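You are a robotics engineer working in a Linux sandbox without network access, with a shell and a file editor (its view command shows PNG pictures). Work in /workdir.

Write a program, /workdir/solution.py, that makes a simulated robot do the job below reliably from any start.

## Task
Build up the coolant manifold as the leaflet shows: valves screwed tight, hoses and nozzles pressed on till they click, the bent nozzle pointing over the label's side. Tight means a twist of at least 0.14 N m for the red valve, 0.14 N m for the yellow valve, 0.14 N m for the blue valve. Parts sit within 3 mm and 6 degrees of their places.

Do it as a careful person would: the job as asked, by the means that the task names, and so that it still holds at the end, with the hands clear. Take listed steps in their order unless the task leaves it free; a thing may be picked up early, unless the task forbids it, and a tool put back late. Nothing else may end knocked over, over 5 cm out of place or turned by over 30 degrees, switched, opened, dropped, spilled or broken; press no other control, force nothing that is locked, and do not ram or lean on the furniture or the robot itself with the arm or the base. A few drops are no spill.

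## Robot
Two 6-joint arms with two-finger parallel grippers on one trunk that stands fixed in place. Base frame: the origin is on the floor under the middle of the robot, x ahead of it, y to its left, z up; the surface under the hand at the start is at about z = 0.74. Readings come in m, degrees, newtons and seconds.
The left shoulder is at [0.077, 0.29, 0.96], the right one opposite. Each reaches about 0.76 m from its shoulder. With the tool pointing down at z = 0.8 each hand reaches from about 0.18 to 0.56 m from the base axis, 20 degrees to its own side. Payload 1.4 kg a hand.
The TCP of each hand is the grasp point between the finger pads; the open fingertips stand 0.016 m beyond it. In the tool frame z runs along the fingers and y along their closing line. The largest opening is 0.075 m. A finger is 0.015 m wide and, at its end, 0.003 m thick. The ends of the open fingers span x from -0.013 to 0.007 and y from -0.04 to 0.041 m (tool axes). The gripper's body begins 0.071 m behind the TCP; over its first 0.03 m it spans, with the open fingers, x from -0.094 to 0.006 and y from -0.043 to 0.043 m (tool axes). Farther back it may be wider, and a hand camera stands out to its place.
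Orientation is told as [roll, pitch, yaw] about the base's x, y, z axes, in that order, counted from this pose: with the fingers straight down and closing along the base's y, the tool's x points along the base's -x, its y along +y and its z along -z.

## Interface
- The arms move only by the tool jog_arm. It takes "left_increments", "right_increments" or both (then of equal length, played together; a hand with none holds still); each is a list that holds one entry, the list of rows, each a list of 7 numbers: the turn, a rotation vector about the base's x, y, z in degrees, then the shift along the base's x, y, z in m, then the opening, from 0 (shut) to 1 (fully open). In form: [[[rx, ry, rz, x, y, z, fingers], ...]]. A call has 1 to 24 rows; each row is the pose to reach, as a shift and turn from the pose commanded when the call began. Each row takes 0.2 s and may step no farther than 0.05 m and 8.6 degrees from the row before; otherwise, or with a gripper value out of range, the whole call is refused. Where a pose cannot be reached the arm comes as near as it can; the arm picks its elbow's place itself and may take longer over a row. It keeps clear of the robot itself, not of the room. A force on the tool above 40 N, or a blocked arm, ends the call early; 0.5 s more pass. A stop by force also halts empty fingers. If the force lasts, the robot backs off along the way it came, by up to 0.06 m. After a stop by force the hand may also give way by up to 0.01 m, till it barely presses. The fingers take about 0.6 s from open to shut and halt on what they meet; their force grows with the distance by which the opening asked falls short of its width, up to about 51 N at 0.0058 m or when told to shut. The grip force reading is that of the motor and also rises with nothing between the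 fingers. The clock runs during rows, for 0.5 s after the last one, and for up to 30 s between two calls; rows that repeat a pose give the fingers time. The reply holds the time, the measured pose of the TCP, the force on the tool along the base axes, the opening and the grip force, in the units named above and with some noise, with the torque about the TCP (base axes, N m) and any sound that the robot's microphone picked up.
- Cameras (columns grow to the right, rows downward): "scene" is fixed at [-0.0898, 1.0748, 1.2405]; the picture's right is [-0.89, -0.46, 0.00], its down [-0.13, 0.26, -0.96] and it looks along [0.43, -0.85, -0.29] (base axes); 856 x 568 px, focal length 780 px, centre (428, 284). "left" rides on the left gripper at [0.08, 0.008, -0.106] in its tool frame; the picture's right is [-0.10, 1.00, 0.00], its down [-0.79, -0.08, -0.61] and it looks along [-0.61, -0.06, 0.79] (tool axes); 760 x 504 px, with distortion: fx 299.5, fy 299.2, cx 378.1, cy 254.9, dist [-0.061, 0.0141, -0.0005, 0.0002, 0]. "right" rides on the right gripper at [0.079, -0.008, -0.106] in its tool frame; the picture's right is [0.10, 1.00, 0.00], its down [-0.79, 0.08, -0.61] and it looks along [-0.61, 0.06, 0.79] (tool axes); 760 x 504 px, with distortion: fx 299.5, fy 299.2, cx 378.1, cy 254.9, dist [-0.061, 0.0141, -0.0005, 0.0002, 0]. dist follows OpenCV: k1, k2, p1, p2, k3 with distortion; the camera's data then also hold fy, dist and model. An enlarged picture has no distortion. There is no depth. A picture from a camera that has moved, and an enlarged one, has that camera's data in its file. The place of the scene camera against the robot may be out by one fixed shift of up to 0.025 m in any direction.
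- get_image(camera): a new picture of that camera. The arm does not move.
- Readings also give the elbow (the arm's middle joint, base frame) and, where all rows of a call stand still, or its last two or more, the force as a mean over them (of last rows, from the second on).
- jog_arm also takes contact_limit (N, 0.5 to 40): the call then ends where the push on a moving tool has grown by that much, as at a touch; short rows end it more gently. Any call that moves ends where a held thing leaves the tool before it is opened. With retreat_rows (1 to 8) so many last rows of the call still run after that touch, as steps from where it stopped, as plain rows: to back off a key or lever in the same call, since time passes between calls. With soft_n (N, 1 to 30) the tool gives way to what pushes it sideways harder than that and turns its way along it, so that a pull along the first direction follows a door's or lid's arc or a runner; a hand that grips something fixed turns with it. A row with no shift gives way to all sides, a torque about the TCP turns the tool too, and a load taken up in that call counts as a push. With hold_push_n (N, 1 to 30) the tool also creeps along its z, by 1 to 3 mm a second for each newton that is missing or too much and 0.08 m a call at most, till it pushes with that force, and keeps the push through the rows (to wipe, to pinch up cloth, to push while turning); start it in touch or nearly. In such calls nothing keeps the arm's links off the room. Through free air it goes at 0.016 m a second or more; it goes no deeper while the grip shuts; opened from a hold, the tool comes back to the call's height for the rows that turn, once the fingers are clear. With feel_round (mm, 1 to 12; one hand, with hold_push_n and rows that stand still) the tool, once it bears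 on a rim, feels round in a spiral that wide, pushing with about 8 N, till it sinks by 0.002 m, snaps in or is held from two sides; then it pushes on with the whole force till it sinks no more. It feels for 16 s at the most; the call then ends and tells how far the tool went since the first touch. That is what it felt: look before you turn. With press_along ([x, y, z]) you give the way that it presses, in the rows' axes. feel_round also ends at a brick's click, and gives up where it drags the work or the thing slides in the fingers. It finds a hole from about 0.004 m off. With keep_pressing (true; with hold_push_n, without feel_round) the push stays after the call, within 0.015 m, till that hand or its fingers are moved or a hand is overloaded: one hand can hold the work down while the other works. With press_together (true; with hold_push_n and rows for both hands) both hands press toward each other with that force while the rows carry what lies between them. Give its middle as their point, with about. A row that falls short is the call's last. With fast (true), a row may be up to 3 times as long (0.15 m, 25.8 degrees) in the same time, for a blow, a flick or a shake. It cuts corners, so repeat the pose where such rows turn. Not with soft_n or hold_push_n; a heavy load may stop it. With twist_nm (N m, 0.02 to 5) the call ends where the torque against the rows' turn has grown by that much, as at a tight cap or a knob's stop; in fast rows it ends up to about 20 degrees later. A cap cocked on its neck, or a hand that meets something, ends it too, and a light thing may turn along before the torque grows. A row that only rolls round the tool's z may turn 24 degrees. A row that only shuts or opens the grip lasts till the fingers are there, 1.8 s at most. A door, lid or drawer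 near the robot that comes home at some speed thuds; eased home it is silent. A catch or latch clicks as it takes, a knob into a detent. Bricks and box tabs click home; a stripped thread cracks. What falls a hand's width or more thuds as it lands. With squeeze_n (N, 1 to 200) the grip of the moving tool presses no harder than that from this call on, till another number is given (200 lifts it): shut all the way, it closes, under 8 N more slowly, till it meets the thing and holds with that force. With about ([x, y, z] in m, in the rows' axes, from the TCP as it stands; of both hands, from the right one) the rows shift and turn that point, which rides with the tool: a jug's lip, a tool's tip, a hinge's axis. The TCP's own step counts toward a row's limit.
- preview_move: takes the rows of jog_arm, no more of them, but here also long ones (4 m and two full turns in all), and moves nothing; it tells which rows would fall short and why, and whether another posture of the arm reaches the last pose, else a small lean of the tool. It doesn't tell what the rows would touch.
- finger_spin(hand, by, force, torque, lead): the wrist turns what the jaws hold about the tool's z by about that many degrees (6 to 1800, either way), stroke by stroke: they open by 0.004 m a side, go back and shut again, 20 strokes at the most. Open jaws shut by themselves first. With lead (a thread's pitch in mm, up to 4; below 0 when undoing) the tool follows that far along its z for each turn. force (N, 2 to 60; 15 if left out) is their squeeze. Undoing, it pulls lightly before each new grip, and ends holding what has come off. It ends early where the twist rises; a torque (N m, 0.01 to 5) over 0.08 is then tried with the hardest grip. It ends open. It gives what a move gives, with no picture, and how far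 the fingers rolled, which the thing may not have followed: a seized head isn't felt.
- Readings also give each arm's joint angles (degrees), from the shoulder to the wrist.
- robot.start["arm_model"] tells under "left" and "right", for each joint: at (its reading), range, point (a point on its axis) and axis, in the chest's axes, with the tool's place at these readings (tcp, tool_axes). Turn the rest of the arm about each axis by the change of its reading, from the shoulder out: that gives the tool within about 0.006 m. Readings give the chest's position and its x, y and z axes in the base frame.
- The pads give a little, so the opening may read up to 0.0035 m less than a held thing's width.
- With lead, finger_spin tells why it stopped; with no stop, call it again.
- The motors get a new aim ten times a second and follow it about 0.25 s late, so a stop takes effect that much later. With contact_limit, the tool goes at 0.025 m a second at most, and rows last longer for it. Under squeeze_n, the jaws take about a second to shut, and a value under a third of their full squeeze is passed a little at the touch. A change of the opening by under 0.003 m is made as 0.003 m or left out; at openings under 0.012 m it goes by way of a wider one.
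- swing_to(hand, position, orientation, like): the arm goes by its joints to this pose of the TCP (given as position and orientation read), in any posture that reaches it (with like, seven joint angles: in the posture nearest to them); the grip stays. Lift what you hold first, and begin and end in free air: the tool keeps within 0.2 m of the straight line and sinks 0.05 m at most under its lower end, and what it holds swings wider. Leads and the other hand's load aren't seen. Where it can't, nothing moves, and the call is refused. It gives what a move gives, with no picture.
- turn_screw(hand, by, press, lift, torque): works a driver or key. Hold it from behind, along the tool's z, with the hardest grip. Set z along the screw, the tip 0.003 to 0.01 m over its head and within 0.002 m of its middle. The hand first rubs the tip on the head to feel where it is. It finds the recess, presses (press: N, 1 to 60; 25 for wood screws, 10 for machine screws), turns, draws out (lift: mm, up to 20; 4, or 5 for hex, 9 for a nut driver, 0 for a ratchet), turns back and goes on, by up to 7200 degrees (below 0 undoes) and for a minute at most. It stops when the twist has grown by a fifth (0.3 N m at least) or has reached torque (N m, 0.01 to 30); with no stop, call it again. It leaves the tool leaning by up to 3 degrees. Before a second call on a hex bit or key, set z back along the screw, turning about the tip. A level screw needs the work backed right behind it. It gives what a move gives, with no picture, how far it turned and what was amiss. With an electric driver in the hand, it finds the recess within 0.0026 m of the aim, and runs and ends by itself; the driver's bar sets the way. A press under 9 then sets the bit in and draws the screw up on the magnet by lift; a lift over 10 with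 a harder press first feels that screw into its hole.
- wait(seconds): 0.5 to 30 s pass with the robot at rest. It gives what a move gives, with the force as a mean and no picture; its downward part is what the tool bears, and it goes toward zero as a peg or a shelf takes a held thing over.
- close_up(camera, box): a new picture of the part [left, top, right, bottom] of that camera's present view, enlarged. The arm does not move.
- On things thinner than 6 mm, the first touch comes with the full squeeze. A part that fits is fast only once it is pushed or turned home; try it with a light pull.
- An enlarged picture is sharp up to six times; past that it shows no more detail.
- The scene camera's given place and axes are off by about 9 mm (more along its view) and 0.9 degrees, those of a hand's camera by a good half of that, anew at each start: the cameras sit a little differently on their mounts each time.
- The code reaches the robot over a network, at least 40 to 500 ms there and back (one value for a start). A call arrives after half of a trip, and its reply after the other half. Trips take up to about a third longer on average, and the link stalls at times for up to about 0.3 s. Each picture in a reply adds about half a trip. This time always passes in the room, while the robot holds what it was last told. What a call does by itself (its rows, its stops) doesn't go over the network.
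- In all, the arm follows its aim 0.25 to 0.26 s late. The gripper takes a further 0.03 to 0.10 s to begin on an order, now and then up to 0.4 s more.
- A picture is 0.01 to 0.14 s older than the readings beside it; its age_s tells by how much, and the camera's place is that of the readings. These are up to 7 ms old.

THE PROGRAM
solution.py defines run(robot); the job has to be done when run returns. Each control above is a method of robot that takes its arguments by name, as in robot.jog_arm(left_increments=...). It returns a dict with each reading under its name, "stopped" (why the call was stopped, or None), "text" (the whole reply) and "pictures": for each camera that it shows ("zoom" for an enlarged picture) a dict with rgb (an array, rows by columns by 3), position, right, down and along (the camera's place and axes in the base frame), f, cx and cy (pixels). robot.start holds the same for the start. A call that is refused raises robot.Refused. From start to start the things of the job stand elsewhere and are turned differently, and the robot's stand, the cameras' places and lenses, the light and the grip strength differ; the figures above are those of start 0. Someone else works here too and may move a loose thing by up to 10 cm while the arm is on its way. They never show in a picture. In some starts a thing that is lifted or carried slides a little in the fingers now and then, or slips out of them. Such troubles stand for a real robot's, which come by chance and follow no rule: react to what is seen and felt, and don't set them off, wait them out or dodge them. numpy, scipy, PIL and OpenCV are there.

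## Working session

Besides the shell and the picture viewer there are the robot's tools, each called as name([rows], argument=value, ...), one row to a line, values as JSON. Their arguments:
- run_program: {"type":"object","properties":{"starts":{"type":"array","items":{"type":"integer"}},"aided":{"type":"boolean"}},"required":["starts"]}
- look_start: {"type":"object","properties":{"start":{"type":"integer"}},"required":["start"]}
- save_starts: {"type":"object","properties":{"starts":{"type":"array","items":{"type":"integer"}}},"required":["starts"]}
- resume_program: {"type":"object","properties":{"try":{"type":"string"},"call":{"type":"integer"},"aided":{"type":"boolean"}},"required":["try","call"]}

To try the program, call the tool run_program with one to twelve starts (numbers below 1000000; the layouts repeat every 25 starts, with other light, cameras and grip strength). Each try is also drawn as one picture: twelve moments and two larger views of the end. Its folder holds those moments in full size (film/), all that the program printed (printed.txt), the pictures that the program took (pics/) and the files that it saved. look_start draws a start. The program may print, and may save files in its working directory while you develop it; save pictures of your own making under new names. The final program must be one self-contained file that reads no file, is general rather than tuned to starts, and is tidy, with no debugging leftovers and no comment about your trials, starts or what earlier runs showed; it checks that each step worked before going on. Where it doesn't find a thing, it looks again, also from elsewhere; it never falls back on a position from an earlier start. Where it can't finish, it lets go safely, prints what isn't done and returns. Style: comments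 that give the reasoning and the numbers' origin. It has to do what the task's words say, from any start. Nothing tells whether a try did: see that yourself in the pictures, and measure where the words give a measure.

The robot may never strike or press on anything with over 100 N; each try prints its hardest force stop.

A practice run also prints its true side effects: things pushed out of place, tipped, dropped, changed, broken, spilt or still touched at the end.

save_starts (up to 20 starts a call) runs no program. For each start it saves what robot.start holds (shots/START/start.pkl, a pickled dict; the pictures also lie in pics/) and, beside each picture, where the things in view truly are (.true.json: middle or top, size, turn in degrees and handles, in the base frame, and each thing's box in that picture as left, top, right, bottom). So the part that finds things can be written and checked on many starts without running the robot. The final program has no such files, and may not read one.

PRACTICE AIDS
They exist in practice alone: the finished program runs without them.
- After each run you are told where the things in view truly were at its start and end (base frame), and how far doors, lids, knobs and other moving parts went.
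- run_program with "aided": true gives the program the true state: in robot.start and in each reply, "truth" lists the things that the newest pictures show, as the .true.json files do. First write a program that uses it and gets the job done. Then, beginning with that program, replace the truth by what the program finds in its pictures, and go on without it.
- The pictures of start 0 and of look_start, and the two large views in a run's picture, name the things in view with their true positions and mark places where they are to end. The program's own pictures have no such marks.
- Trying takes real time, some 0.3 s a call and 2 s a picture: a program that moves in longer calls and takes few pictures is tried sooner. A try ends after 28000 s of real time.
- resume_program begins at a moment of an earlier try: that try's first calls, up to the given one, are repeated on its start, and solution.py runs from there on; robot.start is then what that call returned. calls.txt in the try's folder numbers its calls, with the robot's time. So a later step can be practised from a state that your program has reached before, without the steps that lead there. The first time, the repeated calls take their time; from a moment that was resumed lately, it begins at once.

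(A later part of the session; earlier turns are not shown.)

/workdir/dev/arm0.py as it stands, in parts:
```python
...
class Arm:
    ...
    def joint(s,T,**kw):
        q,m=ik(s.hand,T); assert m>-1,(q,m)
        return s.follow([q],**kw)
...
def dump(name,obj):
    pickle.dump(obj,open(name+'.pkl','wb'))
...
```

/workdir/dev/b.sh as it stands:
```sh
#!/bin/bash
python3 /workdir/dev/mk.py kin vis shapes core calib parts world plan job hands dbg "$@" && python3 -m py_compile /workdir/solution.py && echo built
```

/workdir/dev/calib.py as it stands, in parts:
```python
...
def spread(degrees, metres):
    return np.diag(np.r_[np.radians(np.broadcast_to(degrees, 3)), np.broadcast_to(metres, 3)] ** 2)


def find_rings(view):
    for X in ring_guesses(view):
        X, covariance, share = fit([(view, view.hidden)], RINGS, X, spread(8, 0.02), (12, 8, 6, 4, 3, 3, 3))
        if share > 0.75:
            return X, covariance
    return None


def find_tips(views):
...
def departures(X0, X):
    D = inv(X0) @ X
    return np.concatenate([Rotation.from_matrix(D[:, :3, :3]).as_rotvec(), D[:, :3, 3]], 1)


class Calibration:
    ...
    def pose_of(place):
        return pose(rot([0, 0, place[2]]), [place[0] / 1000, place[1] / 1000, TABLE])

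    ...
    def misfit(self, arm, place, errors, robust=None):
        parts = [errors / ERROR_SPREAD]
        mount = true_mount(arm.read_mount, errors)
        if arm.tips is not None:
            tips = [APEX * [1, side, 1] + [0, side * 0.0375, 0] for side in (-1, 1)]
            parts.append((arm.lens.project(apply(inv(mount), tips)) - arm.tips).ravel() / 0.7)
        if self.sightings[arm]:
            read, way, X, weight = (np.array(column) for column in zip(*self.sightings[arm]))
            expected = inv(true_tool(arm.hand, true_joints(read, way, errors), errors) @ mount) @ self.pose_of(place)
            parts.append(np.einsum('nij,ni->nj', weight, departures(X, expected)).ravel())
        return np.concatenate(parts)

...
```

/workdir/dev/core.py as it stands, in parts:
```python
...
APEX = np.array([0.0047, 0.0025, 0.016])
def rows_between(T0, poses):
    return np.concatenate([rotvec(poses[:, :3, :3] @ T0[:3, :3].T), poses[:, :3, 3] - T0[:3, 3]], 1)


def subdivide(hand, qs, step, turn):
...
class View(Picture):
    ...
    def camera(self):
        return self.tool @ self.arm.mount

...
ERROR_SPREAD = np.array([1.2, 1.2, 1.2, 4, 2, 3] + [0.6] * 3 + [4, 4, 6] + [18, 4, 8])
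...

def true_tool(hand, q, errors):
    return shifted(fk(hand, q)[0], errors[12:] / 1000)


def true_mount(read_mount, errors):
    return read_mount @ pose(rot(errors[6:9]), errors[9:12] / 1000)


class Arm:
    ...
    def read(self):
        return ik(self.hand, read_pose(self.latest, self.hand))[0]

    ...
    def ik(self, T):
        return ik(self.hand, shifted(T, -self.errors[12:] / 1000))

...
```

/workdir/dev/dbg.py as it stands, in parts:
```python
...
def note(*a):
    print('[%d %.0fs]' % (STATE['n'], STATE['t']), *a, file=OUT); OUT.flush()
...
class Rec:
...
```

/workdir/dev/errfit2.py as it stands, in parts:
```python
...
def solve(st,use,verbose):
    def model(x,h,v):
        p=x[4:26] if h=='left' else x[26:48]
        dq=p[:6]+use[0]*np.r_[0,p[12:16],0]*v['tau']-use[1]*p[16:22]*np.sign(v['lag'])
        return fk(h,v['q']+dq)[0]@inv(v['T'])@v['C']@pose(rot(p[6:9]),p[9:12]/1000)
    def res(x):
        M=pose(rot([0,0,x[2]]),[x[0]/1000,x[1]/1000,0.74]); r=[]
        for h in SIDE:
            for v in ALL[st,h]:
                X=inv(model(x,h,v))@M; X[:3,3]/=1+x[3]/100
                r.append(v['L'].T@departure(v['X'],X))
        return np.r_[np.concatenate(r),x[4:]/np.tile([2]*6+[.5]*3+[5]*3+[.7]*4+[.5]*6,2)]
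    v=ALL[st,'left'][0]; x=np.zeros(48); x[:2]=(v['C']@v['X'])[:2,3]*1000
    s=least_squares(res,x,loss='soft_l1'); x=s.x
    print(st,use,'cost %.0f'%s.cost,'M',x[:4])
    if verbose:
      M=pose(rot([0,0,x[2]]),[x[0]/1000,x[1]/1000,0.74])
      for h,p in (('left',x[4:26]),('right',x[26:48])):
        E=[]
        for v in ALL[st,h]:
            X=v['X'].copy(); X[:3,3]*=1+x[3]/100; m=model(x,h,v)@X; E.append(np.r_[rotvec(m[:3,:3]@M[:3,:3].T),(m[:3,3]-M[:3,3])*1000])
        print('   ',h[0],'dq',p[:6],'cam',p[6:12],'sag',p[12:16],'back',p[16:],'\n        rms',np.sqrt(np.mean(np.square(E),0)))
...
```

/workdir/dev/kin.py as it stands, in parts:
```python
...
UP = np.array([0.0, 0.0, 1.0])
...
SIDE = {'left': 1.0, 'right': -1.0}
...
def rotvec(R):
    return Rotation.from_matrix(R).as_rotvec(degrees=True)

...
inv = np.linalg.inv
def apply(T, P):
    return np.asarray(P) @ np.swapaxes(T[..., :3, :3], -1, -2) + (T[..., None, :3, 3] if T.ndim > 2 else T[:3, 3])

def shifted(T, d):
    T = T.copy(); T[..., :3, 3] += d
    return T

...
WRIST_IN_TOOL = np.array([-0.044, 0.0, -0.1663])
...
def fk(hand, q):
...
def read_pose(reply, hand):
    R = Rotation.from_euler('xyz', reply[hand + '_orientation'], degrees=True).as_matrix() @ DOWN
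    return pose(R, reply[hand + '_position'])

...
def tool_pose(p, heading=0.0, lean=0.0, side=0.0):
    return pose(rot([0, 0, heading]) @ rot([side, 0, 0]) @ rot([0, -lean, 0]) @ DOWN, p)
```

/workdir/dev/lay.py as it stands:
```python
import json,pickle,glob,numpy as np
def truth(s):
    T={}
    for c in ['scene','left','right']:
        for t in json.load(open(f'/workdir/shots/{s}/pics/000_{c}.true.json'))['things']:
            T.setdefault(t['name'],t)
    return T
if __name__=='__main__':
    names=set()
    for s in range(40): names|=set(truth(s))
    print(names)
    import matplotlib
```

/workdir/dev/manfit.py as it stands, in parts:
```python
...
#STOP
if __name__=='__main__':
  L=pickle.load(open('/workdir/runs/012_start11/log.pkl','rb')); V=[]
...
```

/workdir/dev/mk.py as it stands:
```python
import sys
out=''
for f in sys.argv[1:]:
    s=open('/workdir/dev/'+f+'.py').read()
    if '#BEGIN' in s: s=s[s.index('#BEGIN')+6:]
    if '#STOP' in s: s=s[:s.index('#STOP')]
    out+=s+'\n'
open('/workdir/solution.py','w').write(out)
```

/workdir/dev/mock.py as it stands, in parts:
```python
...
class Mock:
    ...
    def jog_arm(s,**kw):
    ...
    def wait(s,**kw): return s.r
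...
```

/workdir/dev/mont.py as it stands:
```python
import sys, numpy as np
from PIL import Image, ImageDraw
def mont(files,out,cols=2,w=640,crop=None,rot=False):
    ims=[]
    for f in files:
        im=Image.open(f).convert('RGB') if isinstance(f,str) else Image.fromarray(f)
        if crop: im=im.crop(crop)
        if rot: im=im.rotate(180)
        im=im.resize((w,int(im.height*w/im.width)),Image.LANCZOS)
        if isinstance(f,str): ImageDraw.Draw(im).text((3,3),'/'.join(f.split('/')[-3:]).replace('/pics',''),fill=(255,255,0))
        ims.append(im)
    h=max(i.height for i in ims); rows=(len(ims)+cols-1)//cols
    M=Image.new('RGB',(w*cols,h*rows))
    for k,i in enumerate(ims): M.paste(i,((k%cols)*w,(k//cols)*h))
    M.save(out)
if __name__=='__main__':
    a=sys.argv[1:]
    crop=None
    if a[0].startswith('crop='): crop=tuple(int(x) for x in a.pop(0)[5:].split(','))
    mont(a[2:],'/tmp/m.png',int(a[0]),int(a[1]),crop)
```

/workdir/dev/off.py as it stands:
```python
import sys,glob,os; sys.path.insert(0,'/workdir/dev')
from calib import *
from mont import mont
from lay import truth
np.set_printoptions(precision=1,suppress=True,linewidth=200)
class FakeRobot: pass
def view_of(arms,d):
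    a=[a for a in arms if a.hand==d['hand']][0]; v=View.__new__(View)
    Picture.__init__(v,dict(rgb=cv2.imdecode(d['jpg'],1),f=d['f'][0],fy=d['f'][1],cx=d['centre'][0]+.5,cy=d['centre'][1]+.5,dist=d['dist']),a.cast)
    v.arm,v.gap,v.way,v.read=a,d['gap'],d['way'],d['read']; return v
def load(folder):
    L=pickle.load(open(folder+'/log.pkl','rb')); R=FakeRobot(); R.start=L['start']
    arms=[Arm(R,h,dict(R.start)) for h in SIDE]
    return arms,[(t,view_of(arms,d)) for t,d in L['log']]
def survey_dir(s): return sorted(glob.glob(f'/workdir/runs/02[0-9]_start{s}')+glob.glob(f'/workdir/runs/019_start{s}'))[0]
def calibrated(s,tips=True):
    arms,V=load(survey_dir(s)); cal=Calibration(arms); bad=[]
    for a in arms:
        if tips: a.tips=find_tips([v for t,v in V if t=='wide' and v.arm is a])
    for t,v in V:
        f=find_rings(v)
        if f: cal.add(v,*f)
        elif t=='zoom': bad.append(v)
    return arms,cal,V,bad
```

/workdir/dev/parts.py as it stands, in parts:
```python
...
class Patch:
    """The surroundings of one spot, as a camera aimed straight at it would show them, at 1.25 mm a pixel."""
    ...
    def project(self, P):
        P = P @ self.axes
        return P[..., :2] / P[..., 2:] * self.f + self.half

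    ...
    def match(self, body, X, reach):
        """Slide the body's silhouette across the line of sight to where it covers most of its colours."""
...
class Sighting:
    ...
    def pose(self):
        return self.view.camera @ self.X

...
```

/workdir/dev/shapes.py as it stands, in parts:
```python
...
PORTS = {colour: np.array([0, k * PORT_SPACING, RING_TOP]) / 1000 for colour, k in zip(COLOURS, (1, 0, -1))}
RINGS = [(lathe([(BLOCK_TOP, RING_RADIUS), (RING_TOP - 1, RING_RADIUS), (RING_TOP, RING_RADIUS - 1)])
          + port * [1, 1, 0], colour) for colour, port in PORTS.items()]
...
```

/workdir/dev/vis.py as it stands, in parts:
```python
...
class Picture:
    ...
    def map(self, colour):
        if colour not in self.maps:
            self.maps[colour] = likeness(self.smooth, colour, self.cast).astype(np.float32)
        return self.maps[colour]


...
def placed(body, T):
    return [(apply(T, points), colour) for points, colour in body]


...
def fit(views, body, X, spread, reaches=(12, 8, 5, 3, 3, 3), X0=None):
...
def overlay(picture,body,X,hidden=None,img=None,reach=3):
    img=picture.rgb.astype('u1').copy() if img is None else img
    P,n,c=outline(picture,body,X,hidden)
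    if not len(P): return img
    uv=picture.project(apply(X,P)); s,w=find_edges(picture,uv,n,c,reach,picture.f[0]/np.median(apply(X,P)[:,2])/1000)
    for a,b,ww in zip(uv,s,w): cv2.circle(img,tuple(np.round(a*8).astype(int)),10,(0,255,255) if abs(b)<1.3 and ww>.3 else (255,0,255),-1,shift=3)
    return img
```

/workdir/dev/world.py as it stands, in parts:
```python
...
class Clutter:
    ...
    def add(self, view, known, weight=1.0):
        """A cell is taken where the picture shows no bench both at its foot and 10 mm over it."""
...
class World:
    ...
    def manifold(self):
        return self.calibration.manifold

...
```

```bash
cd /workdir/dev; cat > /tmp/t3.py <<'E'
exec(open('/workdir/dev/off.py').read())
from parts import *
def one(s):
    arms,V=load(f'/workdir/runs/021_start{s}'); cal=Calibration(arms); D=[]; ims=[]
    for a in arms: a.tips=find_tips([v for t,v in V if t=='wide' and v.arm is a])
    for t,v in V:
        if t!='low':
            f=find_rings(v)
            if f: cal.add(v,*f); D.append((t,v.arm.hand,v.read,v.way,*f))
    for t,v in V:
        if t=='low':
            centre=pose(p=PORTS['yellow']); X0=inv(v.camera)@cal.manifold@centre; body=placed(RINGS,inv(centre)); h=v.hidden
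            sc,X=Patch(v,X0[:3,3],h,half=100).match(body,X0,20)
            pm=v.f[0]/X[2,3]/1000
            X,cov,share=fit([(v,h)],body,X,spread(3,0.008),[max(3,round(mm*pm)) for mm in (5,4,3,2,1.2,0.7,0.4,0,0)])
            X,cov,share=fit([(v,h)],RINGS,X@inv(centre),spread(8,0.02),[3,3,3])
            e=(v.camera@X@centre-cal.manifold@centre)[:3,3]*1000
            print(s,v.arm.hand,v.read,'%.2f'%share,e,rotvec((v.camera@X)[:3,:3]@cal.manifold[:3,:3].T))
            if share>0.7: D.append((t,v.arm.hand,v.read,v.way,X,cov))
            ims.append(overlay(v,RINGS,X,h))
    pickle.dump(dict(D=D,arms={a.hand:(a.read_mount,a.tips,a.errors,a.lens.f,a.lens.centre,a.lens.dist) for a in arms},place=cal.place),open(f'/tmp/D{s}.pkl','wb'))
    mont(ims,f'/tmp/m{s}.png',6,320)
for s in sys.argv[1:]: one(int(s))
E
cd /tmp; (python3 t3.py 3 6 > o1.txt 2>&1 &  python3 t3.py 7 8 > o2.txt 2>&1; wait); head -72 o1.txt
```

```text
3 right [ 41.8  17.7 124.2  23.5   2.5  91.9] 0.95 [ 0.7 -2.4 -5.6] [-0.4  0.  -0.3]
3 right [ 14.   37.4  94.7  37.3 -34.9 109.5] 0.99 [ 1.  -0.8 -5. ] [-0.7  1.6  0.2]
3 right [ -3.5  19.5 137.1  13.4 -43.4  57.5] 0.99 [ 0.4 -2.7 -9.1] [-0.2  0.9 -0. ]
3 right [ 23.2   4.6 157.3 -22.4 -17.7 105.5] 0.99 [ -1.8  -1.2 -11. ] [-0.2  0.5  0.2]
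3 right [ 18.9  11.3 154.4 -52.6 -33.8  21.8] 0.97 [ -2.2  -2.2 -10.5] [-0.1  1.  -0.2]
3 right [  6.9  19.3 132.3  -9.5 -71.7 -17.6] 0.91 [-0.5 -2.7 -8.3] [-0.3  1.1 -0.2]
3 right [ 11.   25.2 150.  -60.9 -58.8 -50.9] 0.94 [ -2.6  -0.4 -12.4] [0.  1.4 0.1]
3 right [ 45.6  32.2 126.8 -36.   -4.  -39.7] 0.95 [-1.   1.2 -9.9] [-0.2  0.6  0.4]
3 right [ 28.7  33.6 106.5   7.   -3.8 -85.7] 0.91 [ 0.1 -0.4 -4.4] [-0.1  1.2  0.2]
3 right [  14.8    7.4  129.8   41.6  -41.9 -103.1] 0.99 [-2.5 -3.8 -5.3] [-0.2  0.6  0. ]
3 right [ 17.   49.7  88.5 -16.3 -57.2 -52.5] 0.83 [-0.1  1.4 -5.5] [-0.1  2.6  0.4]
3 right [  14.9   58.4   50.7   66.   -44.1 -105.2] 0.93 [ 1.  -1.3 -3. ] [-0.2  1.9  0.4]
3 right [ 54.2  62.6  51.8  64.   24.8 -54.5] 0.95 [ 0.8  0.8 -4.7] [-1.3  1.5 -0.4]
3 right [47.1 54.9 66.6 11.7 23.1 51.5] 0.93 [ 1.1  2.  -2.9] [ 0.2 -0.8  0.3]
3 right [63.6 45.4 93.3 10.  79.7 37.8] 0.96 [-0.6  5.  -5.9] [0.  0.3 0.8]
3 right [ 59.   38.4 110.1 -35.1  33.6  39. ] 0.89 [ 0.4  1.1 -6.4] [-0.2  0.3  0.3]
3 right [ 44.9  22.5 150.6 -68.8  40.2  -3.7] 0.88 [ -1.9   1.1 -12.2] [-0.3  0.8  0.5]
3 right [41.5 57.  48.8 71.1 14.4 86.7] 0.97 [ 1.9 -0.4 -3.1] [-0.1 -1.1  0.2]
3 left [ 17.6  30.1 122.3  17.6  48.  -49.7] 0.98 [ 1.8  1.7 -5.3] [ 0.5  1.2 -0.1]
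3 left [ -12.5   40.6   92.8   18.8   27.6 -104.6] 1.00 [4.5 1.9 0. ] [ 1.8  1.  -0.3]
3 left [   4.4   54.8   67.3   76.2   44.4 -104. ] 1.00 [ 1.6  2.8 -3.4] [ 0.1  3.5 -0.4]
3 left [ -6.1  -8.1 156.   -2.5  25.2 -95.6] 0.95 [ 0.3 -0.  -5.9] [ 0.2  0.1 -0.3]
3 left [-33.8  10.7 149.8 -47.9  -5.7 -38.1] 0.87 [-0.4 -0.5 -8.7] [0.7 0.7 0.2]
3 left [-10.7  28.  120.1 -17.5  12.1  -1.4] 0.96 [ 1.9  0.2 -6.4] [0.4 1.  0.4]
3 left [ -5.9  28.  146.  -68.3  50.2 -17.7] 0.83 [  1.7   2.  -11.6] [0.4 1.4 0.8]
3 left [  2.8  -9.1 155.7 -13.4  52.7  26.2] 0.94 [ 0.5  3.6 -5.2] [0.2 0.5 0.8]
3 left [-29.7  -2.5 164.4 -34.6   0.6  40.7] 0.97 [-1.   0.5 -9.4] [0.3 0.5 0.1]
3 left [-44.2  27.  137.4 -61.8 -38.9  21. ] 0.92 [  0.9  -2.1 -11.4] [ 0.9  0.5 -0.1]
3 left [-56.6  35.3 106.3   7.2 -36.8  -4.3] 0.94 [ 0.2 -2.5 -5.7] [ 0.5 -0.4 -0.1]
3 left [-63.3  41.8 108.3 -44.  -58.7 -49.2] 0.88 [-0.  -5.8 -6.4] [ 0.6  1.3 -0.5]
3 left [-65.5  58.8  60.9  39.4 -74.2 -73.4] 0.96 [-1.6 -3.5 -6.8] [0.4 1.2 0.1]
3 left [-40.9  49.   77.4  60.5 -42.2  52.6] 0.98 [-0.3  1.6 -3.6] [ 1.1  1.4 -0.1]
3 left [-37.6  35.9  90.8  10.2   4.7  70.6] 1.00 [ 2.8  0.1 -3.4] [ 0.5  0.9 -0.3]
3 left [-8.6 44.1 89.4 -0.7 62.4 46.1] 0.98 [ 1.9  0.1 -5.9] [0.1 2.2 0.3]
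3 left [  8.9   9.3 145.4   1.1  67.4  96.2] 0.98 [ 0.7  5.3 -6.7] [-0.1  1.3  0.6]
3 left [ -7.7 -13.9 143.3  42.6  12.  109.9] 1.00 [-2.5  2.6 -0.9] [-0.2  0.4  0. ]
6 right [49.  44.  79.  54.3 46.1 65.4] 0.88 [ 0.3  1.8 -2.9] [-0.1  0.3  0.3]
6 right [58.1 41.8 85.3 31.7 36.8  5.8] 0.98 [-0.3  2.2 -3.2] [-0.1 -0.1  0. ]
6 right [61.8 59.9 64.5 -2.  67.4 45.6] 0.98 [-3.   7.5 -5. ] [0.4 0.8 1.9]
6 right [ 49.6  32.9 114.4 -27.1  32.6  44.6] 0.90 [ 0.6  1.7 -5.3] [-0.1  0.3  0.2]
6 right [ 43.5  20.3 152.6 -68.9  37.   -4.4] 0.93 [ -1.2  -0.  -11.7] [-0.5  0.9  0.1]
6 right [ 25.3  30.1 125.  -40.2  -7.5 -21.6] 0.81 [ 0.  -0.4 -7. ] [-0.2  1.3  0. ]
6 right [ 18.   11.9 156.  -56.  -35.6  21.9] 0.94 [ -0.7  -2.8 -10.2] [-0.3  1.1 -0.4]
6 right [  2.1  23.2 149.8 -66.4 -54.  -47.3] 0.90 [ -0.8  -4.1 -11.1] [-0.   1.8 -0.3]
6 right [ 19.4  43.  103.1 -25.8 -68.9  -1.6] 0.93 [ 0.1 -1.8 -6.4] [-0.7  1.6 -0.5]
6 right [  6.8  35.5  94.9  28.9 -28.5  -3.8] 0.95 [ 1.9 -2.1 -2.3] [-0.3  0.8 -0.3]
6 right [ 21.5  31.8 105.5   0.9 -30.1 -63.9] 0.89 [ 0.4 -0.6 -2.8] [-0.2  1.4  0.2]
6 right [ 19.6   6.8 119.   57.4 -21.3 -91.5] 0.98 [-1.7 -5.  -1.3] [-0.4  0.8 -0.2]
6 right [  -1.8   11.1  141.2   27.4  -64.6 -105.4] 0.88 [-2.7 -5.3 -7.1] [-0.2  1.3 -0.2]
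6 right [  14.1   59.6   48.7   67.6  -47.3 -106.9] 0.95 [ 1.1 -1.7 -3.7] [-0.3  2.2  0.3]
6 right [ 53.8  59.9  49.1  49.1  30.5 -57.4] 0.97 [ 0.7 -0.7 -5.1] [0.6 2.5 0.1]
6 right [ 24.4  47.   87.   31.8 -38.3  76.1] 0.98 [ 2.9 -1.  -5.2] [-0.5 -0.9 -0. ]
6 right [-12.1  -4.4 153.6   9.9 -45.3  74.4] 1.00 [-0.2 -3.5 -7.4] [-0.3  0.4 -0.2]
6 right [ 21.2   6.5 157.2 -23.5 -22.6 104.1] 1.00 [-0.3 -2.5 -9.8] [-0.5  0.5 -0.1]
6 left [  0.9  19.  129.4  13.2  35.  -28.1] 0.99 [ 1.9 -0.4 -7. ] [0.3 1.  0.1]
6 left [  5.2   8.7 149.1 -25.3  62.    5. ] 0.88 [ 1.   2.5 -8.3] [-0.1  1.5  0.6]
6 left [  5.6  -8.  157.9  -7.6  65.8  61.9] 0.89 [-0.7  2.1 -8.7] [-0.3  1.3  0.2]
6 left [  0.1  19.2 134.1  40.1  78.7  86.6] 0.82 [ -5.   -1.3 -11.6] [-0.1  1.9 -0.5]
6 left [ -8.  -14.5 143.1  41.6  14.4 105.6] 1.00 [-2.1  1.8 -1.5] [-0.3  0.7 -0. ]
6 left [-29.3  32.6  96.6  12.1  24.6  86.5] 0.99 [-0.  -1.8 -5.4] [-0.1  2.8 -0.5]
6 left [-54.2  32.6  99.6  35.3 -37.5  56.2] 1.00 [-1.2 -3.2 -5. ] [ 0.  -0.3 -0.4]
6 left [-30.1  54.7  50.6  58.1 -10.   84. ] 1.00 [-0.2 -3.8 -3.3] [-0.2  1.4 -0.6]
6 left [-6.7 57.3 63.6 49.  76.5 96.3] 0.84 [ 2.   0.7 -5.6] [-0.   2.6 -0.3]
6 left [ 13.7  41.5 103.3 -24.2  75.   54.7] 0.93 [ 4.3 -0.1 -4. ] [-0.7  2.8 -0.2]
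6 left [-17.8  45.8  85.4  11.7  57.   14.2] 1.00 [ 0.8 -1.  -5.3] [0.2 1.7 0.3]
6 left [ -8.5  60.8  56.4  67.7  37.3 -55.6] 1.00 [ 1.9  0.5 -5.7] [ 0.9  2.  -0.1]
6 left [-61.3  58.4  50.2  38.6 -40.5 -55.2] 0.98 [ 0.1  0.  -4. ] [ 0.1 -0.3  0.2]
6 left [-62.9  41.1  92.9   3.3 -41.9 -38.4] 0.99 [-0.3 -4.7 -3.6] [ 0.1 -0.1 -0.3]
6 left [-46.    2.6 144.8 -21.7 -41.1   2.6] 0.99 [ 1.6 -1.9 -5.9] [ 0.1  0.  -0.2]
6 left [-33.8  32.8 130.3 -62.2   6.1 -23.9] 0.98 [  0.3  -1.5 -11.4] [0.4 2.8 0.6]
6 left [-15.8  10.9 165.4 -69.   42.5  42.6] 0.97 [  0.7   0.8 -15.1] [-0.3  1.4  0.1]
6 left [ -4.9 -10.3 154.3   0.   27.7 -96.8] 1.00 [ 0.9  2.1 -7.7] [0.2 0.7 0.1]
```

```bash
cd /workdir/dev; cat > errfit3.py <<'E'
exec(open('/workdir/dev/off.py').read())
import kin
from scipy.optimize import least_squares
from scipy.sparse import lil_matrix
np.set_printoptions(precision=2,suppress=True,linewidth=200)
S=[3,6,7,8]; DATA=[pickle.load(open(f'/tmp/D{s}.pkl','rb')) for s in S]
G=[]
for n,d in enumerate(DATA):
    for k,h in enumerate(SIDE):
        rows=[x for x in d['D'] if x[1]==h]; A=d['arms'][h]
        lens=Picture.__new__(Picture); lens.f,lens.centre,lens.dist=A[3:]
        G.append(dict(n=n,h=h,tag=np.array([x[0] for x in rows]),q=np.array([x[2] for x in rows]),way=np.array([x[3] for x in rows]),X=np.array([x[4] for x in rows]),
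          W=np.array([np.linalg.cholesky(inv(x[5]+spread([0.2,1.0,0.2],0.0007))) for x in rows]),mount=A[0],tips=A[1],e0=A[2],lens=lens))
def torques(h,q,com=(-0.035,0,-0.1),m=(0.6,1.0,0.4,0.9)):
    T,el,wr=fk(h,q); a=np.radians(q); er=np.stack([np.cos(a[:,0]),np.sin(a[:,0]),0*a[:,0]],-1); et=np.cross(UP,er)
    sh=np.array([0.06,0.3*SIDE[h],0.96])+0.02*er; w5=apply(T,WRIST_IN_TOOL[None])[:,0]; c=apply(T,np.array([com]))[:,0]
    p=a[:,1]+a[:,2]+a[:,3]; n5=np.cos(p)[:,None]*er-np.sin(p)[:,None]*UP
    pts=[(sh+el)/2,(el+wr)/2,(wr+w5)/2,c]
    out=[0*p]
    for j,(o,ax) in enumerate([(sh,et),(el,et),(wr,et),(w5,n5),(w5,T[:,:3,2])]):
        out.append(sum(m[k]*9.81*(np.cross(pts[k]-o,-UP)*ax).sum(1) for k in range(min(j,3),4)))
    return np.stack(out,1)
for g in G: g['tau']=torques(g['h'],g['q'])
NAMES=['lin1','lin2','lin3','lin4','lin5','lin6','tau2','tau3','tau4','tau5','bl2','bl3','bl4','bl5','bl6','play','upper','fore','wrist','tx','tz','scale','r0','playw']
def model(g,c,e):
    q=g['q']+e[:6]+c[:6]*(g['q']-[0,0,80,60,0,0])/57.3-np.r_[[c[15]]*3,[c[23]]*3]*g['way']
    q[:,1:5]+=c[6:10]*(g['tau'][:,1:5]-[4,3,0.5,0])
    q[:,1:]+=c[10:15]*np.tanh(g['tau'][:,1:]/[0.2,0.2,0.1,0.1,0.05])
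    kin.UPPER,kin.FORE,kin.WRIST=0.264+c[16]/1e3,0.2522+c[17]/1e3,0.074+c[18]/1e3
    T=fk(g['h'],q)[0]@pose(p=[c[19]/1e3,0,c[20]/1e3]); kin.UPPER,kin.FORE,kin.WRIST=0.264,0.2522,0.074
    return shifted(T,e[12:]/1000)
def run(free,c0=None,verbose=True,own=()):
    c0=np.zeros(len(NAMES)) if c0 is None else c0; idx=[NAMES.index(f) for f in free]; oi=[NAMES.index(f) for f in own]; ne=15+len(oi)
    def unpack(x):
        c=c0.copy(); c[idx]=x[:len(idx)]; return c,x[len(idx):len(idx)+3*len(S)].reshape(-1,3),x[len(idx)+3*len(S):].reshape(-1,ne)
    def res(x,raw=False):
        c,pl,E=unpack(x); out=[]; R=[]
        for g,e in zip(G,E):
            cc=c.copy(); cc[oi]+=e[15:]; e=e[:15]
            mount=true_mount(g['mount'],e); X=g['X'].copy(); X[:,:3,3]*=1+c[21]/100
            cam=model(g,cc,e)@mount; M=Calibration.pose_of(pl[g['n']])
            out+=[np.einsum('nij,ni->nj',g['W'],departures(X,inv(cam)@M)).ravel(),e/ERROR_SPREAD]
            if g['tips'] is not None: out.append((g['lens'].project(apply(inv(mount),[APEX*[1,s,1]+[0,s*0.0375,0] for s in(-1,1)]))-g['tips']).ravel()/0.7)
            R.append(apply(cam@X,PORTS['yellow'][None])[:,0]-apply(M,PORTS['yellow']))
        return np.vstack(R)*1000 if raw else np.concatenate(out+[E[:,15:].ravel()*0.01])
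    x0=np.r_[c0[idx],np.concatenate([d['place'] for d in DATA]),np.concatenate([np.r_[g['e0'],np.zeros(len(oi))] for g in G])]
    r=least_squares(res,x0,loss='soft_l1',f_scale=2,max_nfev=12,x_scale='jac'); c,pl,E=unpack(r.x); R=res(r.x,True)
    print('cost %.0f'%r.cost,'rms',np.sqrt((R**2).mean(0)),{NAMES[i]:round(float(c[i]),2) for i in idx})
    if verbose: print(pl); print(E)
    return c
if __name__=='__main__':
    run(['lin2','lin3','lin4','lin5','play','playw'],verbose=False)
    run(['tau2','tau3','tau4','tau5','play','playw'],verbose=False)
    run(['tau2','tau3','tau4','tau5','play','playw','bl4','bl5','bl6'],verbose=False)
    run(['tau2','tau3','tau4','tau5','play','playw','bl4','bl5','bl6','scale'],verbose=False)
    run([n for n in NAMES if n!='r0'])
E
time python3 errfit3.py
```

```text
cost 472 rms [4.96 6.78 5.12] {'lin2': -0.08, 'lin3': -0.33, 'lin4': -0.23, 'lin5': -0.19, 'play': 0.09, 'playw': 0.09}
cost 431 rms [4.86 6.72 4.97] {'tau2': 0.05, 'tau3': 0.05, 'tau4': 0.27, 'tau5': 0.5, 'play': 0.1, 'playw': 0.09}
cost 417 rms [4.96 6.73 4.97] {'tau2': 0.06, 'tau3': 0.04, 'tau4': 0.2, 'tau5': 0.16, 'play': 0.09, 'playw': 0.09, 'bl4': 0.09, 'bl5': 0.13, 'bl6': -0.02}
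cost 417 rms [4.97 6.73 4.97] {'tau2': 0.06, 'tau3': 0.04, 'tau4': 0.2, 'tau5': 0.16, 'play': 0.09, 'playw': 0.09, 'bl4': 0.09, 'bl5': 0.13, 'bl6': -0.02, 'scale': 0.01}
cost 384 rms [4.84 6.48 4.83] {'lin1': 0.03, 'lin2': 0.11, 'lin3': 0.01, 'lin4': 0.15, 'lin5': 0.05, 'lin6': 0.01, 'tau2': 0.03, 'tau3': 0.01, 'tau4': 0.44, 'tau5': 0.34, 'bl2': 0.47, 'bl3': 0.48, 'bl4': 0.07, 'bl5': 0.14, 'bl6': 0.01, 'play': 0.1, 'upper': -4.78, 'fore': -4.98, 'wrist': -1.75, 'tx': -2.59, 'tz': 1.17, 'scale': -1.77, 'playw': 0.09}
[[467.62  70.43   0.23]
 [464.17  23.44   0.39]
 [469.38 -28.2    0.3 ]
 [479.35 -27.68   0.19]]
[[ 0.56  0.07  0.25  1.72  0.81  0.49 -0.22  0.58 -0.63 -1.91 -0.06 -0.15  6.66 -5.96 -0.11]
 [-0.14 -0.17  0.07 -1.92 -1.54 -2.1   0.08 -0.1  -0.05 -0.81 -0.83 10.76 -6.66  5.96 -0.89]
 [-0.14  0.21 -0.07  3.68 -1.75  2.42  0.13  0.74 -0.22 -4.96  7.21  7.87  8.13 -8.58 -3.52]
 [ 0.68 -0.03 -0.18 -1.42  0.98 -0.87 -0.5  -0.42  0.54 -2.5   0.51 -0.06 -8.14  8.58 -0.11]
 [ 0.46  0.07  0.24  1.76  1.16  3.49 -0.07  0.25 -0.92  0.87  4.9   7.12  7.47 -6.84 -1.01]
 [ 0.    0.01 -0.11 -2.42 -0.91 -4.12 -0.08  0.24  0.23  2.96 -0.41 -5.06 -7.47  6.84  0.44]
 [ 0.65 -0.12 -0.26  0.08  1.4   2.36  0.15  0.07 -0.4  -2.42 -2.29 -2.46  9.38 -5.95 -3.09]
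 [-0.07 -0.03  0.05 -5.17 -0.5  -0.47  0.   -0.74 -0.24  2.91 -3.06  7.1  -9.38  5.95  2.74]]
real	0m19.101s
user	0m23.608s
sys	0m0.139s
```

```bash
cd /workdir/dev; python3 - <<'E'
s=open('errfit3.py').read()
s=s.replace("R=res(r.x,True)\n","R=res(r.x,True); low=np.concatenate([g['tag'] for g in G])=='low'; R=R[low]; R=R[np.abs(R).max(1)<15]\n")
s=s.replace("out+=[np.einsum('nij,ni->nj',g['W'],departures(X,inv(cam)@M)).ravel()","out+=[(np.einsum('nij,ni->nj',g['W'],departures(X,inv(cam)@M))*np.where(g['tag']=='low',LOW[0],1)[:,None]).ravel()")
s=s.replace("def run(","LOW=[1]\ndef run(")
s=s[:s.index("if __name__")]+'''
for g in G:
    cam=model(g,np.zeros(len(NAMES)),g['e0'])@true_mount(g['mount'],g['e0']); e=np.linalg.norm((cam@g['X'])[:,:2,3]*1000-DATA[g['n']]['place'][:2],axis=1); k=e<35
    if (~k).any(): print('drop',S[g['n']],g['h'],g['tag'][~k],e[~k])
    for key in ('tag','q','way','X','W','tau'): g[key]=g[key][k]
for free in (['play','playw'],['tau2','tau3','tau4','tau5','play','playw'],['tau2','tau3','tau4','tau5','play','playw','bl4','bl5'],['tau2','tau3','tau4','tau5','play','playw','bl4','bl5','upper','fore','wrist','tx','tz']):
    LOW[0]=1; c=run(free,verbose=False); LOW[0]=0; run([],c,verbose=False)
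LOW[0]=1; run(['play','playw'],c,own=['tau2','tau3','tau4','tau5','bl4','bl5'])
'''
open('errfit3.py','w').write(s)
E
time python3 errfit3.py
```

```text
drop 3 right ['wide'] [46.93]
drop 7 left ['wide'] [68.72]
drop 7 right ['wide'] [39.27]
drop 8 left ['wide'] [57.28]
drop 8 right ['wide'] [55.41]
cost 518 rms [1.11 1.37 0.75] {'play': 0.1, 'playw': 0.11}
cost 135 rms [2.03 2.44 3.  ] {}
cost 404 rms [0.95 1.15 0.63] {'tau2': 0.06, 'tau3': 0.05, 'tau4': 0.27, 'tau5': 0.51, 'play': 0.09, 'playw': 0.09}
cost 102 rms [1.37 1.82 1.56] {}
cost 391 rms [0.92 1.14 0.61] {'tau2': 0.06, 'tau3': 0.04, 'tau4': 0.2, 'tau5': 0.16, 'play': 0.09, 'playw': 0.09, 'bl4': 0.09, 'bl5': 0.13}
cost 106 rms [1.26 1.73 1.36] {}
cost 368 rms [0.89 1.12 0.61] {'tau2': 0.04, 'tau3': 0.03, 'tau4': 0.25, 'tau5': 0.28, 'play': 0.09, 'playw': 0.09, 'bl4': 0.09, 'bl5': 0.14, 'upper': 0.05, 'fore': -0.49, 'wrist': -0.41, 'tx': -0.55, 'tz': 2.32}
cost 101 rms [1.15 1.46 1.04] {}
cost 350 rms [0.86 1.09 0.59] {'play': 0.1, 'playw': 0.09}
[[474.7   71.18   0.19]
 [471.47  23.7    0.36]
 [477.24 -28.89   0.31]
 [486.48 -28.61   0.13]]
[[ 0.53  0.27  0.7   1.81  0.82  0.61 -0.19  0.64 -0.71 -1.99  0.03 -0.12  6.61 -1.03  2.27  0.02 -0.03  0.09  0.13 -0.03 -0.06]
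 [-0.19  0.02  0.7  -1.95 -1.55 -2.16  0.07 -0.13 -0.04 -0.8  -0.71 10.54 -6.61  1.03  1.87  0.02 -0.02 -0.1  -0.64 -0.02  0.22]
 [-0.19  0.74  0.2   3.59 -1.76  2.48  0.12  0.77 -0.28 -4.96  7.1   7.9   8.29 -3.36  0.39 -0.01  0.05  0.06  0.19  0.06 -0.03]
 [ 0.66  0.42  0.22 -1.47  0.97 -0.96 -0.49 -0.48  0.6  -2.4   0.64 -0.34 -8.3   3.36  3.12  0.   -0.01 -0.1   0.02  0.01 -0.04]
 [ 0.43  0.52  0.6   1.78  1.18  3.53 -0.08  0.29 -0.97  0.86  4.66  7.65  7.98 -1.4   2.91  0.   -0.01  0.21  0.17 -0.01  0.02]
 [-0.03  0.82  0.11 -2.62 -0.9  -4.23 -0.09  0.21  0.3   2.97 -0.45 -5.3  -7.98  1.4   4.8  -0.02 -0.01 -0.03  0.09  0.09 -0.09]
 [ 0.58  0.46  0.17 -0.14  1.41  2.41  0.13  0.1  -0.44 -2.43 -2.29 -2.82  9.66 -0.82  0.9  -0.02  0.04 -0.15 -0.02  0.05  0.03]
 [-0.11  0.23  0.58 -5.17 -0.51 -0.54 -0.01 -0.82 -0.19  3.06 -3.01  6.96 -9.66  0.83  5.72  0.01 -0.   -0.02  0.01 -0.05 -0.01]]
real	0m34.030s
user	0m42.978s
sys	0m0.100s
```

```bash
cd /workdir/dev; python3 - <<'E'
s=open('core.py').read()
old=s[s.index("SAG = "):s.index("def true_tool")]
new='''MASSES = (0.6, 1.0, 0.4, 0.9)
SAG = np.array([0, 0.06, 0.04, 0.2, 0.16, 0])
SLACK = np.array([0, 0, 0, 0.09, 0.13, 0])
PLAY = 0.09


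def jacobian(q):
    """Axes and places of the six joints, and the places of the four links' weights."""
    T, elbow, wrist = fk('left', q)
    a = np.radians(q)
    out = np.stack([np.cos(a[..., 0]), np.sin(a[..., 0]), 0 * a[..., 0]], -1)
    across, pitch = np.cross(UP, out), a[..., 1:4].sum(-1, keepdims=True)
    shoulder = np.array([0.06, 0.3, 0.96]) + 0.02 * out
    hand, centre = (T[..., :3, 3] + T[..., :3, :3] @ p for p in (WRIST_IN_TOOL, [-0.035, 0, -0.1]))
    axes = np.stack([UP + 0 * out, across, across, across, np.cos(pitch) * out - np.sin(pitch) * UP, T[..., :3, 2]], -2)
    places = np.stack([shoulder - 0.02 * out, shoulder, elbow, wrist, hand, hand], -2) - T[..., None, :3, 3]
    weights = np.stack([(shoulder + elbow) / 2, (elbow + wrist) / 2, (wrist + hand) / 2, centre], -2) - T[..., None, :3, 3]
    return axes, places, weights


def gravity(q):
    """The torque (N m) of the links' weight about each joint."""
    axes, places, weights = jacobian(q)
    arms = np.cross(weights[..., None, :, :] - places[..., None, :], -UP)
    carried = np.arange(4) >= np.array([0, 0, 1, 2, 3, 3])[:, None]
    return 9.81 * (np.einsum('...jkc,...jc->...jk', arms, axes) * carried * MASSES).sum(-1)


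def true_joints(read, way, errors):
    load = gravity(read)
    return read + errors[:6] + SAG * (load - [0, 4, 3, 0.5, 0, 0]) + SLACK * np.tanh(load / 0.1) - PLAY * way


'''
s=s.replace(old,new); open('core.py','w').write(s)
E
cat > x3.py <<'E'
def run(robot):
    try: go(Rec(robot))
    except Exception: note(traceback.format_exc())
def go(robot):
    rng=np.random.default_rng(int(abs(robot.start['left_position'][0])*1e5)); log=[]; C={}
    for h in SIDE:
        T=tool_pose([0.35,0.3*SIDE[h],0.97],0,10); r=robot.swing_to(hand=h,position=list(map(float,T[:3,3])),orientation=[0.0,-10.0,0.0]); C[h]=ik(h,T)[0]
    def rec(tag,r): log.append((tag,{h:(C[h].copy(),ik(h,read_pose(r,h))[0],np.array(r[h+'_force'])) for h in SIDE},r['stopped'],r['time']))
    rec('swing',r)
    for n in range(130):
        goal={}; big=n%10==0
        for h in SIDE:
            while True:
                if big:
                    T=tool_pose([rng.uniform(0.3,0.52),SIDE[h]*rng.uniform(0.22,0.42),rng.uniform(0.9,0.98)],rng.uniform(-100,100),rng.uniform(-30,60),rng.uniform(-20,20)); q,m=ik(h,T)
                    if m>14 and q[2]>55 and np.abs(q-C[h]).max()<95 and min(fk(h,q)[2][1]*SIDE[h],apply(T,WRIST_IN_TOOL)[1]*SIDE[h])>0.17 and apply(T,[0.08,0,-0.106])[2]>0.88: home=q; break
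                else:
                    q=C[h]+rng.choice([-1,1],6)*rng.choice([0,0.3,0.8,2,2.5,3.5],6)*[0.5,0.8,1,1,1,1]
                    if fk(h,q)[0][2,3]>0.875: break
            goal[h]=q
        k=max(len(subdivide(h,[C[h],goal[h]],0.04,7.5))-1 for h in SIDE); hold=int(rng.integers(0,3)); kw={}
        if not big: k*=int(rng.choice([1,2]))
        if k+hold>24: continue
        for h in SIDE:
            P=fk(h,C[h]+np.r_[np.linspace(0,1,k+1),[1]*hold][:,None]*(goal[h]-C[h]))[0]
            kw[h+'_increments']=[[[*map(float,x),1.0] for x in rows_between(P[0],P[1:])]]
        try: r=robot.jog_arm(**kw)
        except robot.Refused as e: note('refused',e); continue
        C.update(goal); rec(('big' if big else 'small',k,hold),r)
        if r['stopped']: note(r['stopped']); break
        if rng.random()<0.4: rec('wait',robot.wait(seconds=1.0))
    pickle.dump(log,open('log.pkl','wb'))
E
./b.sh x3; python3 - <<'E'
import sys; sys.path.insert(0,'/workdir/dev')
exec(open('/workdir/dev/errfit3.py').read().split("NAMES=")[0])
import core
print(np.abs(core.gravity(G[1]['q'])-G[1]['tau']).max(), core.gravity(G[1]['q'][0]))
q=G[0]['q'][3]; ax,pl,_=core.jacobian(q); T=fk('left',q)[0]
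print([np.round((fk('left',q+np.eye(6)[j]*1e-3)[0][:3,3]-T[:3,3])/np.radians(1e-3)-np.cross(ax[j],-pl[j]),4) for j in range(6)])
E
```

```text
built
1.7763568394002505e-15 [ 0.    3.95  4.35 -0.1  -0.03  0.  ]
[array([-0.,  0.,  0.]), array([-0.,  0., -0.]), array([-0.,  0.,  0.]), array([ 0., -0.,  0.]), array([0., 0., 0.]), array([ 0., -0.,  0.])]
```

run_program(starts=[2,6,0,33])

```text
start 2: the program ran to its end; ended at 316 s after 177 calls; force stops 0; side effects: none; picture: runs/022_start2/film.png
truly, at the start (base frame, m): red valve middle [0.33, 0.248, 0.753], turned 64.0 degrees; long jointed hose middle [0.644, -0.34, 0.798], turned -63.0 degrees; jet nozzle middle [0.451, -0.064, 0.748], turned 175.0 degrees; yellow valve middle [0.446, 0.356, 0.753], turned -123.0 degrees; short jointed hose middle [0.454, -0.282, 0.751], turned 132.0 degrees; fan nozzle middle [0.476, -0.393, 0.749], turned -67.0 degrees; blue valve middle [0.467, 0.045, 0.753], turned -65.0 degrees; medium jointed hose middle [0.656, -0.103, 0.751], turned 66.0 degrees; bent nozzle middle [0.451, 0.141, 0.749], turned -104.0 degrees; valve block middle [0.52, 0.28, 0.748], turned -90.0 degrees; hose board middle [0.617, -0.286, 0.751], turned -63.0 degrees; leaflet middle [0.721, 0.229, 0.873], turned -84.0 degrees
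truly, at the end (base frame, m): red valve middle [0.33, 0.248, 0.753], turned 64.0 degrees; long jointed hose middle [0.644, -0.34, 0.798], turned -63.0 degrees; jet nozzle middle [0.451, -0.064, 0.748], turned 175.0 degrees; yellow valve middle [0.446, 0.356, 0.753], turned -123.0 degrees; short jointed hose middle [0.454, -0.282, 0.751], turned 132.0 degrees; fan nozzle middle [0.476, -0.393, 0.749], turned -67.0 degrees; blue valve middle [0.467, 0.045, 0.753], turned -65.0 degrees; medium jointed hose middle [0.656, -0.103, 0.751], turned 66.0 degrees; bent nozzle middle [0.451, 0.141, 0.749], turned -104.0 degrees; valve block middle [0.52, 0.28, 0.748], turned -90.0 degrees; leaflet middle [0.721, 0.229, 0.873], turned -84.0 degrees; hose board middle [0.617, -0.286, 0.751], turned -63.0 degrees; scrap tray middle [0.51, 0.51, 0.754], turned -90.0 degrees

start 6: the program ran to its end; ended at 265 s after 194 calls; force stops 0; side effects: none; picture: runs/022_start6/film.png
truly, at the start (base frame, m): red valve middle [0.54, 0.26, 0.753], turned -166.0 degrees; long jointed hose middle [0.527, -0.283, 0.798], turned -95.0 degrees; jet nozzle middle [0.614, -0.023, 0.748], turned -141.0 degrees; yellow valve middle [0.389, -0.044, 0.753], turned 142.0 degrees; short jointed hose middle [0.424, -0.338, 0.751], turned 25.0 degrees; fan nozzle middle [0.636, -0.191, 0.749], turned -39.0 degrees; blue valve middle [0.335, 0.366, 0.753], turned 140.0 degrees; medium jointed hose middle [0.387, -0.204, 0.751], turned -18.0 degrees; bent nozzle middle [0.553, 0.032, 0.749], turned 30.0 degrees; valve block middle [0.47, 0.28, 0.748], turned -90.0 degrees; hose board middle [0.531, -0.223, 0.751], turned -95.0 degrees; scrap tray middle [0.46,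 0.51, 0.754], turned -90.0 degrees
truly, at the end (base frame, m): red valve middle [0.54, 0.26, 0.753], turned -166.0 degrees; long jointed hose middle [0.527, -0.283, 0.798], turned -95.0 degrees; jet nozzle middle [0.614, -0.023, 0.748], turned -141.0 degrees; yellow valve middle [0.389, -0.044, 0.753], turned 142.0 degrees; short jointed hose middle [0.424, -0.338, 0.751], turned 25.0 degrees; fan nozzle middle [0.636, -0.191, 0.749], turned -39.0 degrees; blue valve middle [0.335, 0.366, 0.753], turned 140.0 degrees; medium jointed hose middle [0.387, -0.204, 0.751], turned -18.0 degrees; bent nozzle middle [0.553, 0.032, 0.749], turned 30.0 degrees; valve block middle [0.47, 0.28, 0.748], turned -90.0 degrees; hose board middle [0.531, -0.223, 0.751], turned -95.0 degrees; leaflet middle [0.8, 0.074, 0.873], turned -91.0 degrees; scrap tray middle [0.46, 0.51, 0.754], turned -90.0 degrees

start 0: the program ran to its end; ended at 281 s after 161 calls; force stops 0; side effects: none; picture: runs/022_start0/film.png
truly, at the start (base frame, m): red valve middle [0.535, 0.257, 0.753], turned -179.0 degrees; long jointed hose middle [0.586, -0.301, 0.798], turned -105.0 degrees; jet nozzle middle [0.587, 0.022, 0.748], turned -7.0 degrees; yellow valve middle [0.597, 0.369, 0.753], turned -52.0 degrees; short jointed hose middle [0.407, -0.34, 0.751], turned -60.0 degrees; fan nozzle middle [0.288, -0.251, 0.749], turned -90.0 degrees; blue valve middle [0.565, 0.169, 0.753], turned 63.0 degrees; medium jointed hose middle [0.43, -0.017, 0.751], turned -55.0 degrees; bent nozzle middle [0.586, -0.052, 0.749], turned 165.0 degrees; valve block middle [0.47, 0.33, 0.748], turned -90.0 degrees; hose board middle [0.602, -0.243, 0.751], turned -105.0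 degrees
truly, at the end (base frame, m): red valve middle [0.535, 0.257, 0.753], turned -179.0 degrees; long jointed hose middle [0.586, -0.301, 0.798], turned -105.0 degrees; jet nozzle middle [0.587, 0.022, 0.748], turned -7.0 degrees; yellow valve middle [0.597, 0.369, 0.753], turned -52.0 degrees; short jointed hose middle [0.407, -0.34, 0.751], turned -60.0 degrees; fan nozzle middle [0.288, -0.251, 0.749], turned -90.0 degrees; blue valve middle [0.565, 0.169, 0.753], turned 63.0 degrees; medium jointed hose middle [0.43, -0.017, 0.751], turned -55.0 degrees; bent nozzle middle [0.586, -0.052, 0.749], turned 165.0 degrees; valve block middle [0.47, 0.33, 0.748], turned -90.0 degrees; scrap tray middle [0.46, 0.56, 0.754], turned -90.0 degrees; hose board middle [0.602, -0.243, 0.751], turned -105.0 degrees; leaflet middle [0.76, 0.168, 0.873], turned -91.0 degrees; cone head middle [0.44, 0.72, 0.784], turned -90.0 degrees

start 33: the program ran to its end; ended at 324 s after 197 calls; force stops 0; side effects: none; picture: runs/022_start33/film.png
truly, at the start (base frame, m): red valve middle [0.585, 0.248, 0.753], turned -75.0 degrees; long jointed hose middle [0.558, -0.319, 0.798], turned -90.0 degrees; jet nozzle middle [0.374, -0.038, 0.748], turned 118.0 degrees; yellow valve middle [0.536, -0.035, 0.753], turned -119.0 degrees; short jointed hose middle [0.648, -0.366, 0.751], turned -121.0 degrees; fan nozzle middle [0.596, -0.124, 0.749], turned 51.0 degrees; blue valve middle [0.521, 0.086, 0.753], turned 134.0 degrees; medium jointed hose middle [0.45, -0.436, 0.751], turned 143.0 degrees; bent nozzle middle [0.407, -0.272, 0.749], turned -174.0 degrees; valve block middle [0.47, 0.23, 0.748], turned -90.0 degrees
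truly, at the end (base frame, m): red valve middle [0.585, 0.248, 0.753], turned -75.0 degrees; long jointed hose middle [0.558, -0.319, 0.798], turned -90.0 degrees; jet nozzle middle [0.374, -0.038, 0.748], turned 118.0 degrees; yellow valve middle [0.536, -0.035, 0.753], turned -119.0 degrees; short jointed hose middle [0.648, -0.366, 0.751], turned -121.0 degrees; fan nozzle middle [0.596, -0.124, 0.749], turned 51.0 degrees; blue valve middle [0.521, 0.086, 0.753], turned 134.0 degrees; medium jointed hose middle [0.45, -0.436, 0.751], turned 143.0 degrees; bent nozzle middle [0.407, -0.272, 0.749], turned -174.0 degrees; hose board middle [0.558, -0.259, 0.751], turned -90.0 degrees; scrap tray middle [0.46, 0.46, 0.754], turned -90.0 degrees; valve block middle [0.47, 0.23, 0.748], turned -90.0 degrees; cone head middle [0.44, 0.62, 0.784], turned -90.0 degrees; rusty bearing middle [0.54, 0.63, 0.746], turned -90.0 degrees
```

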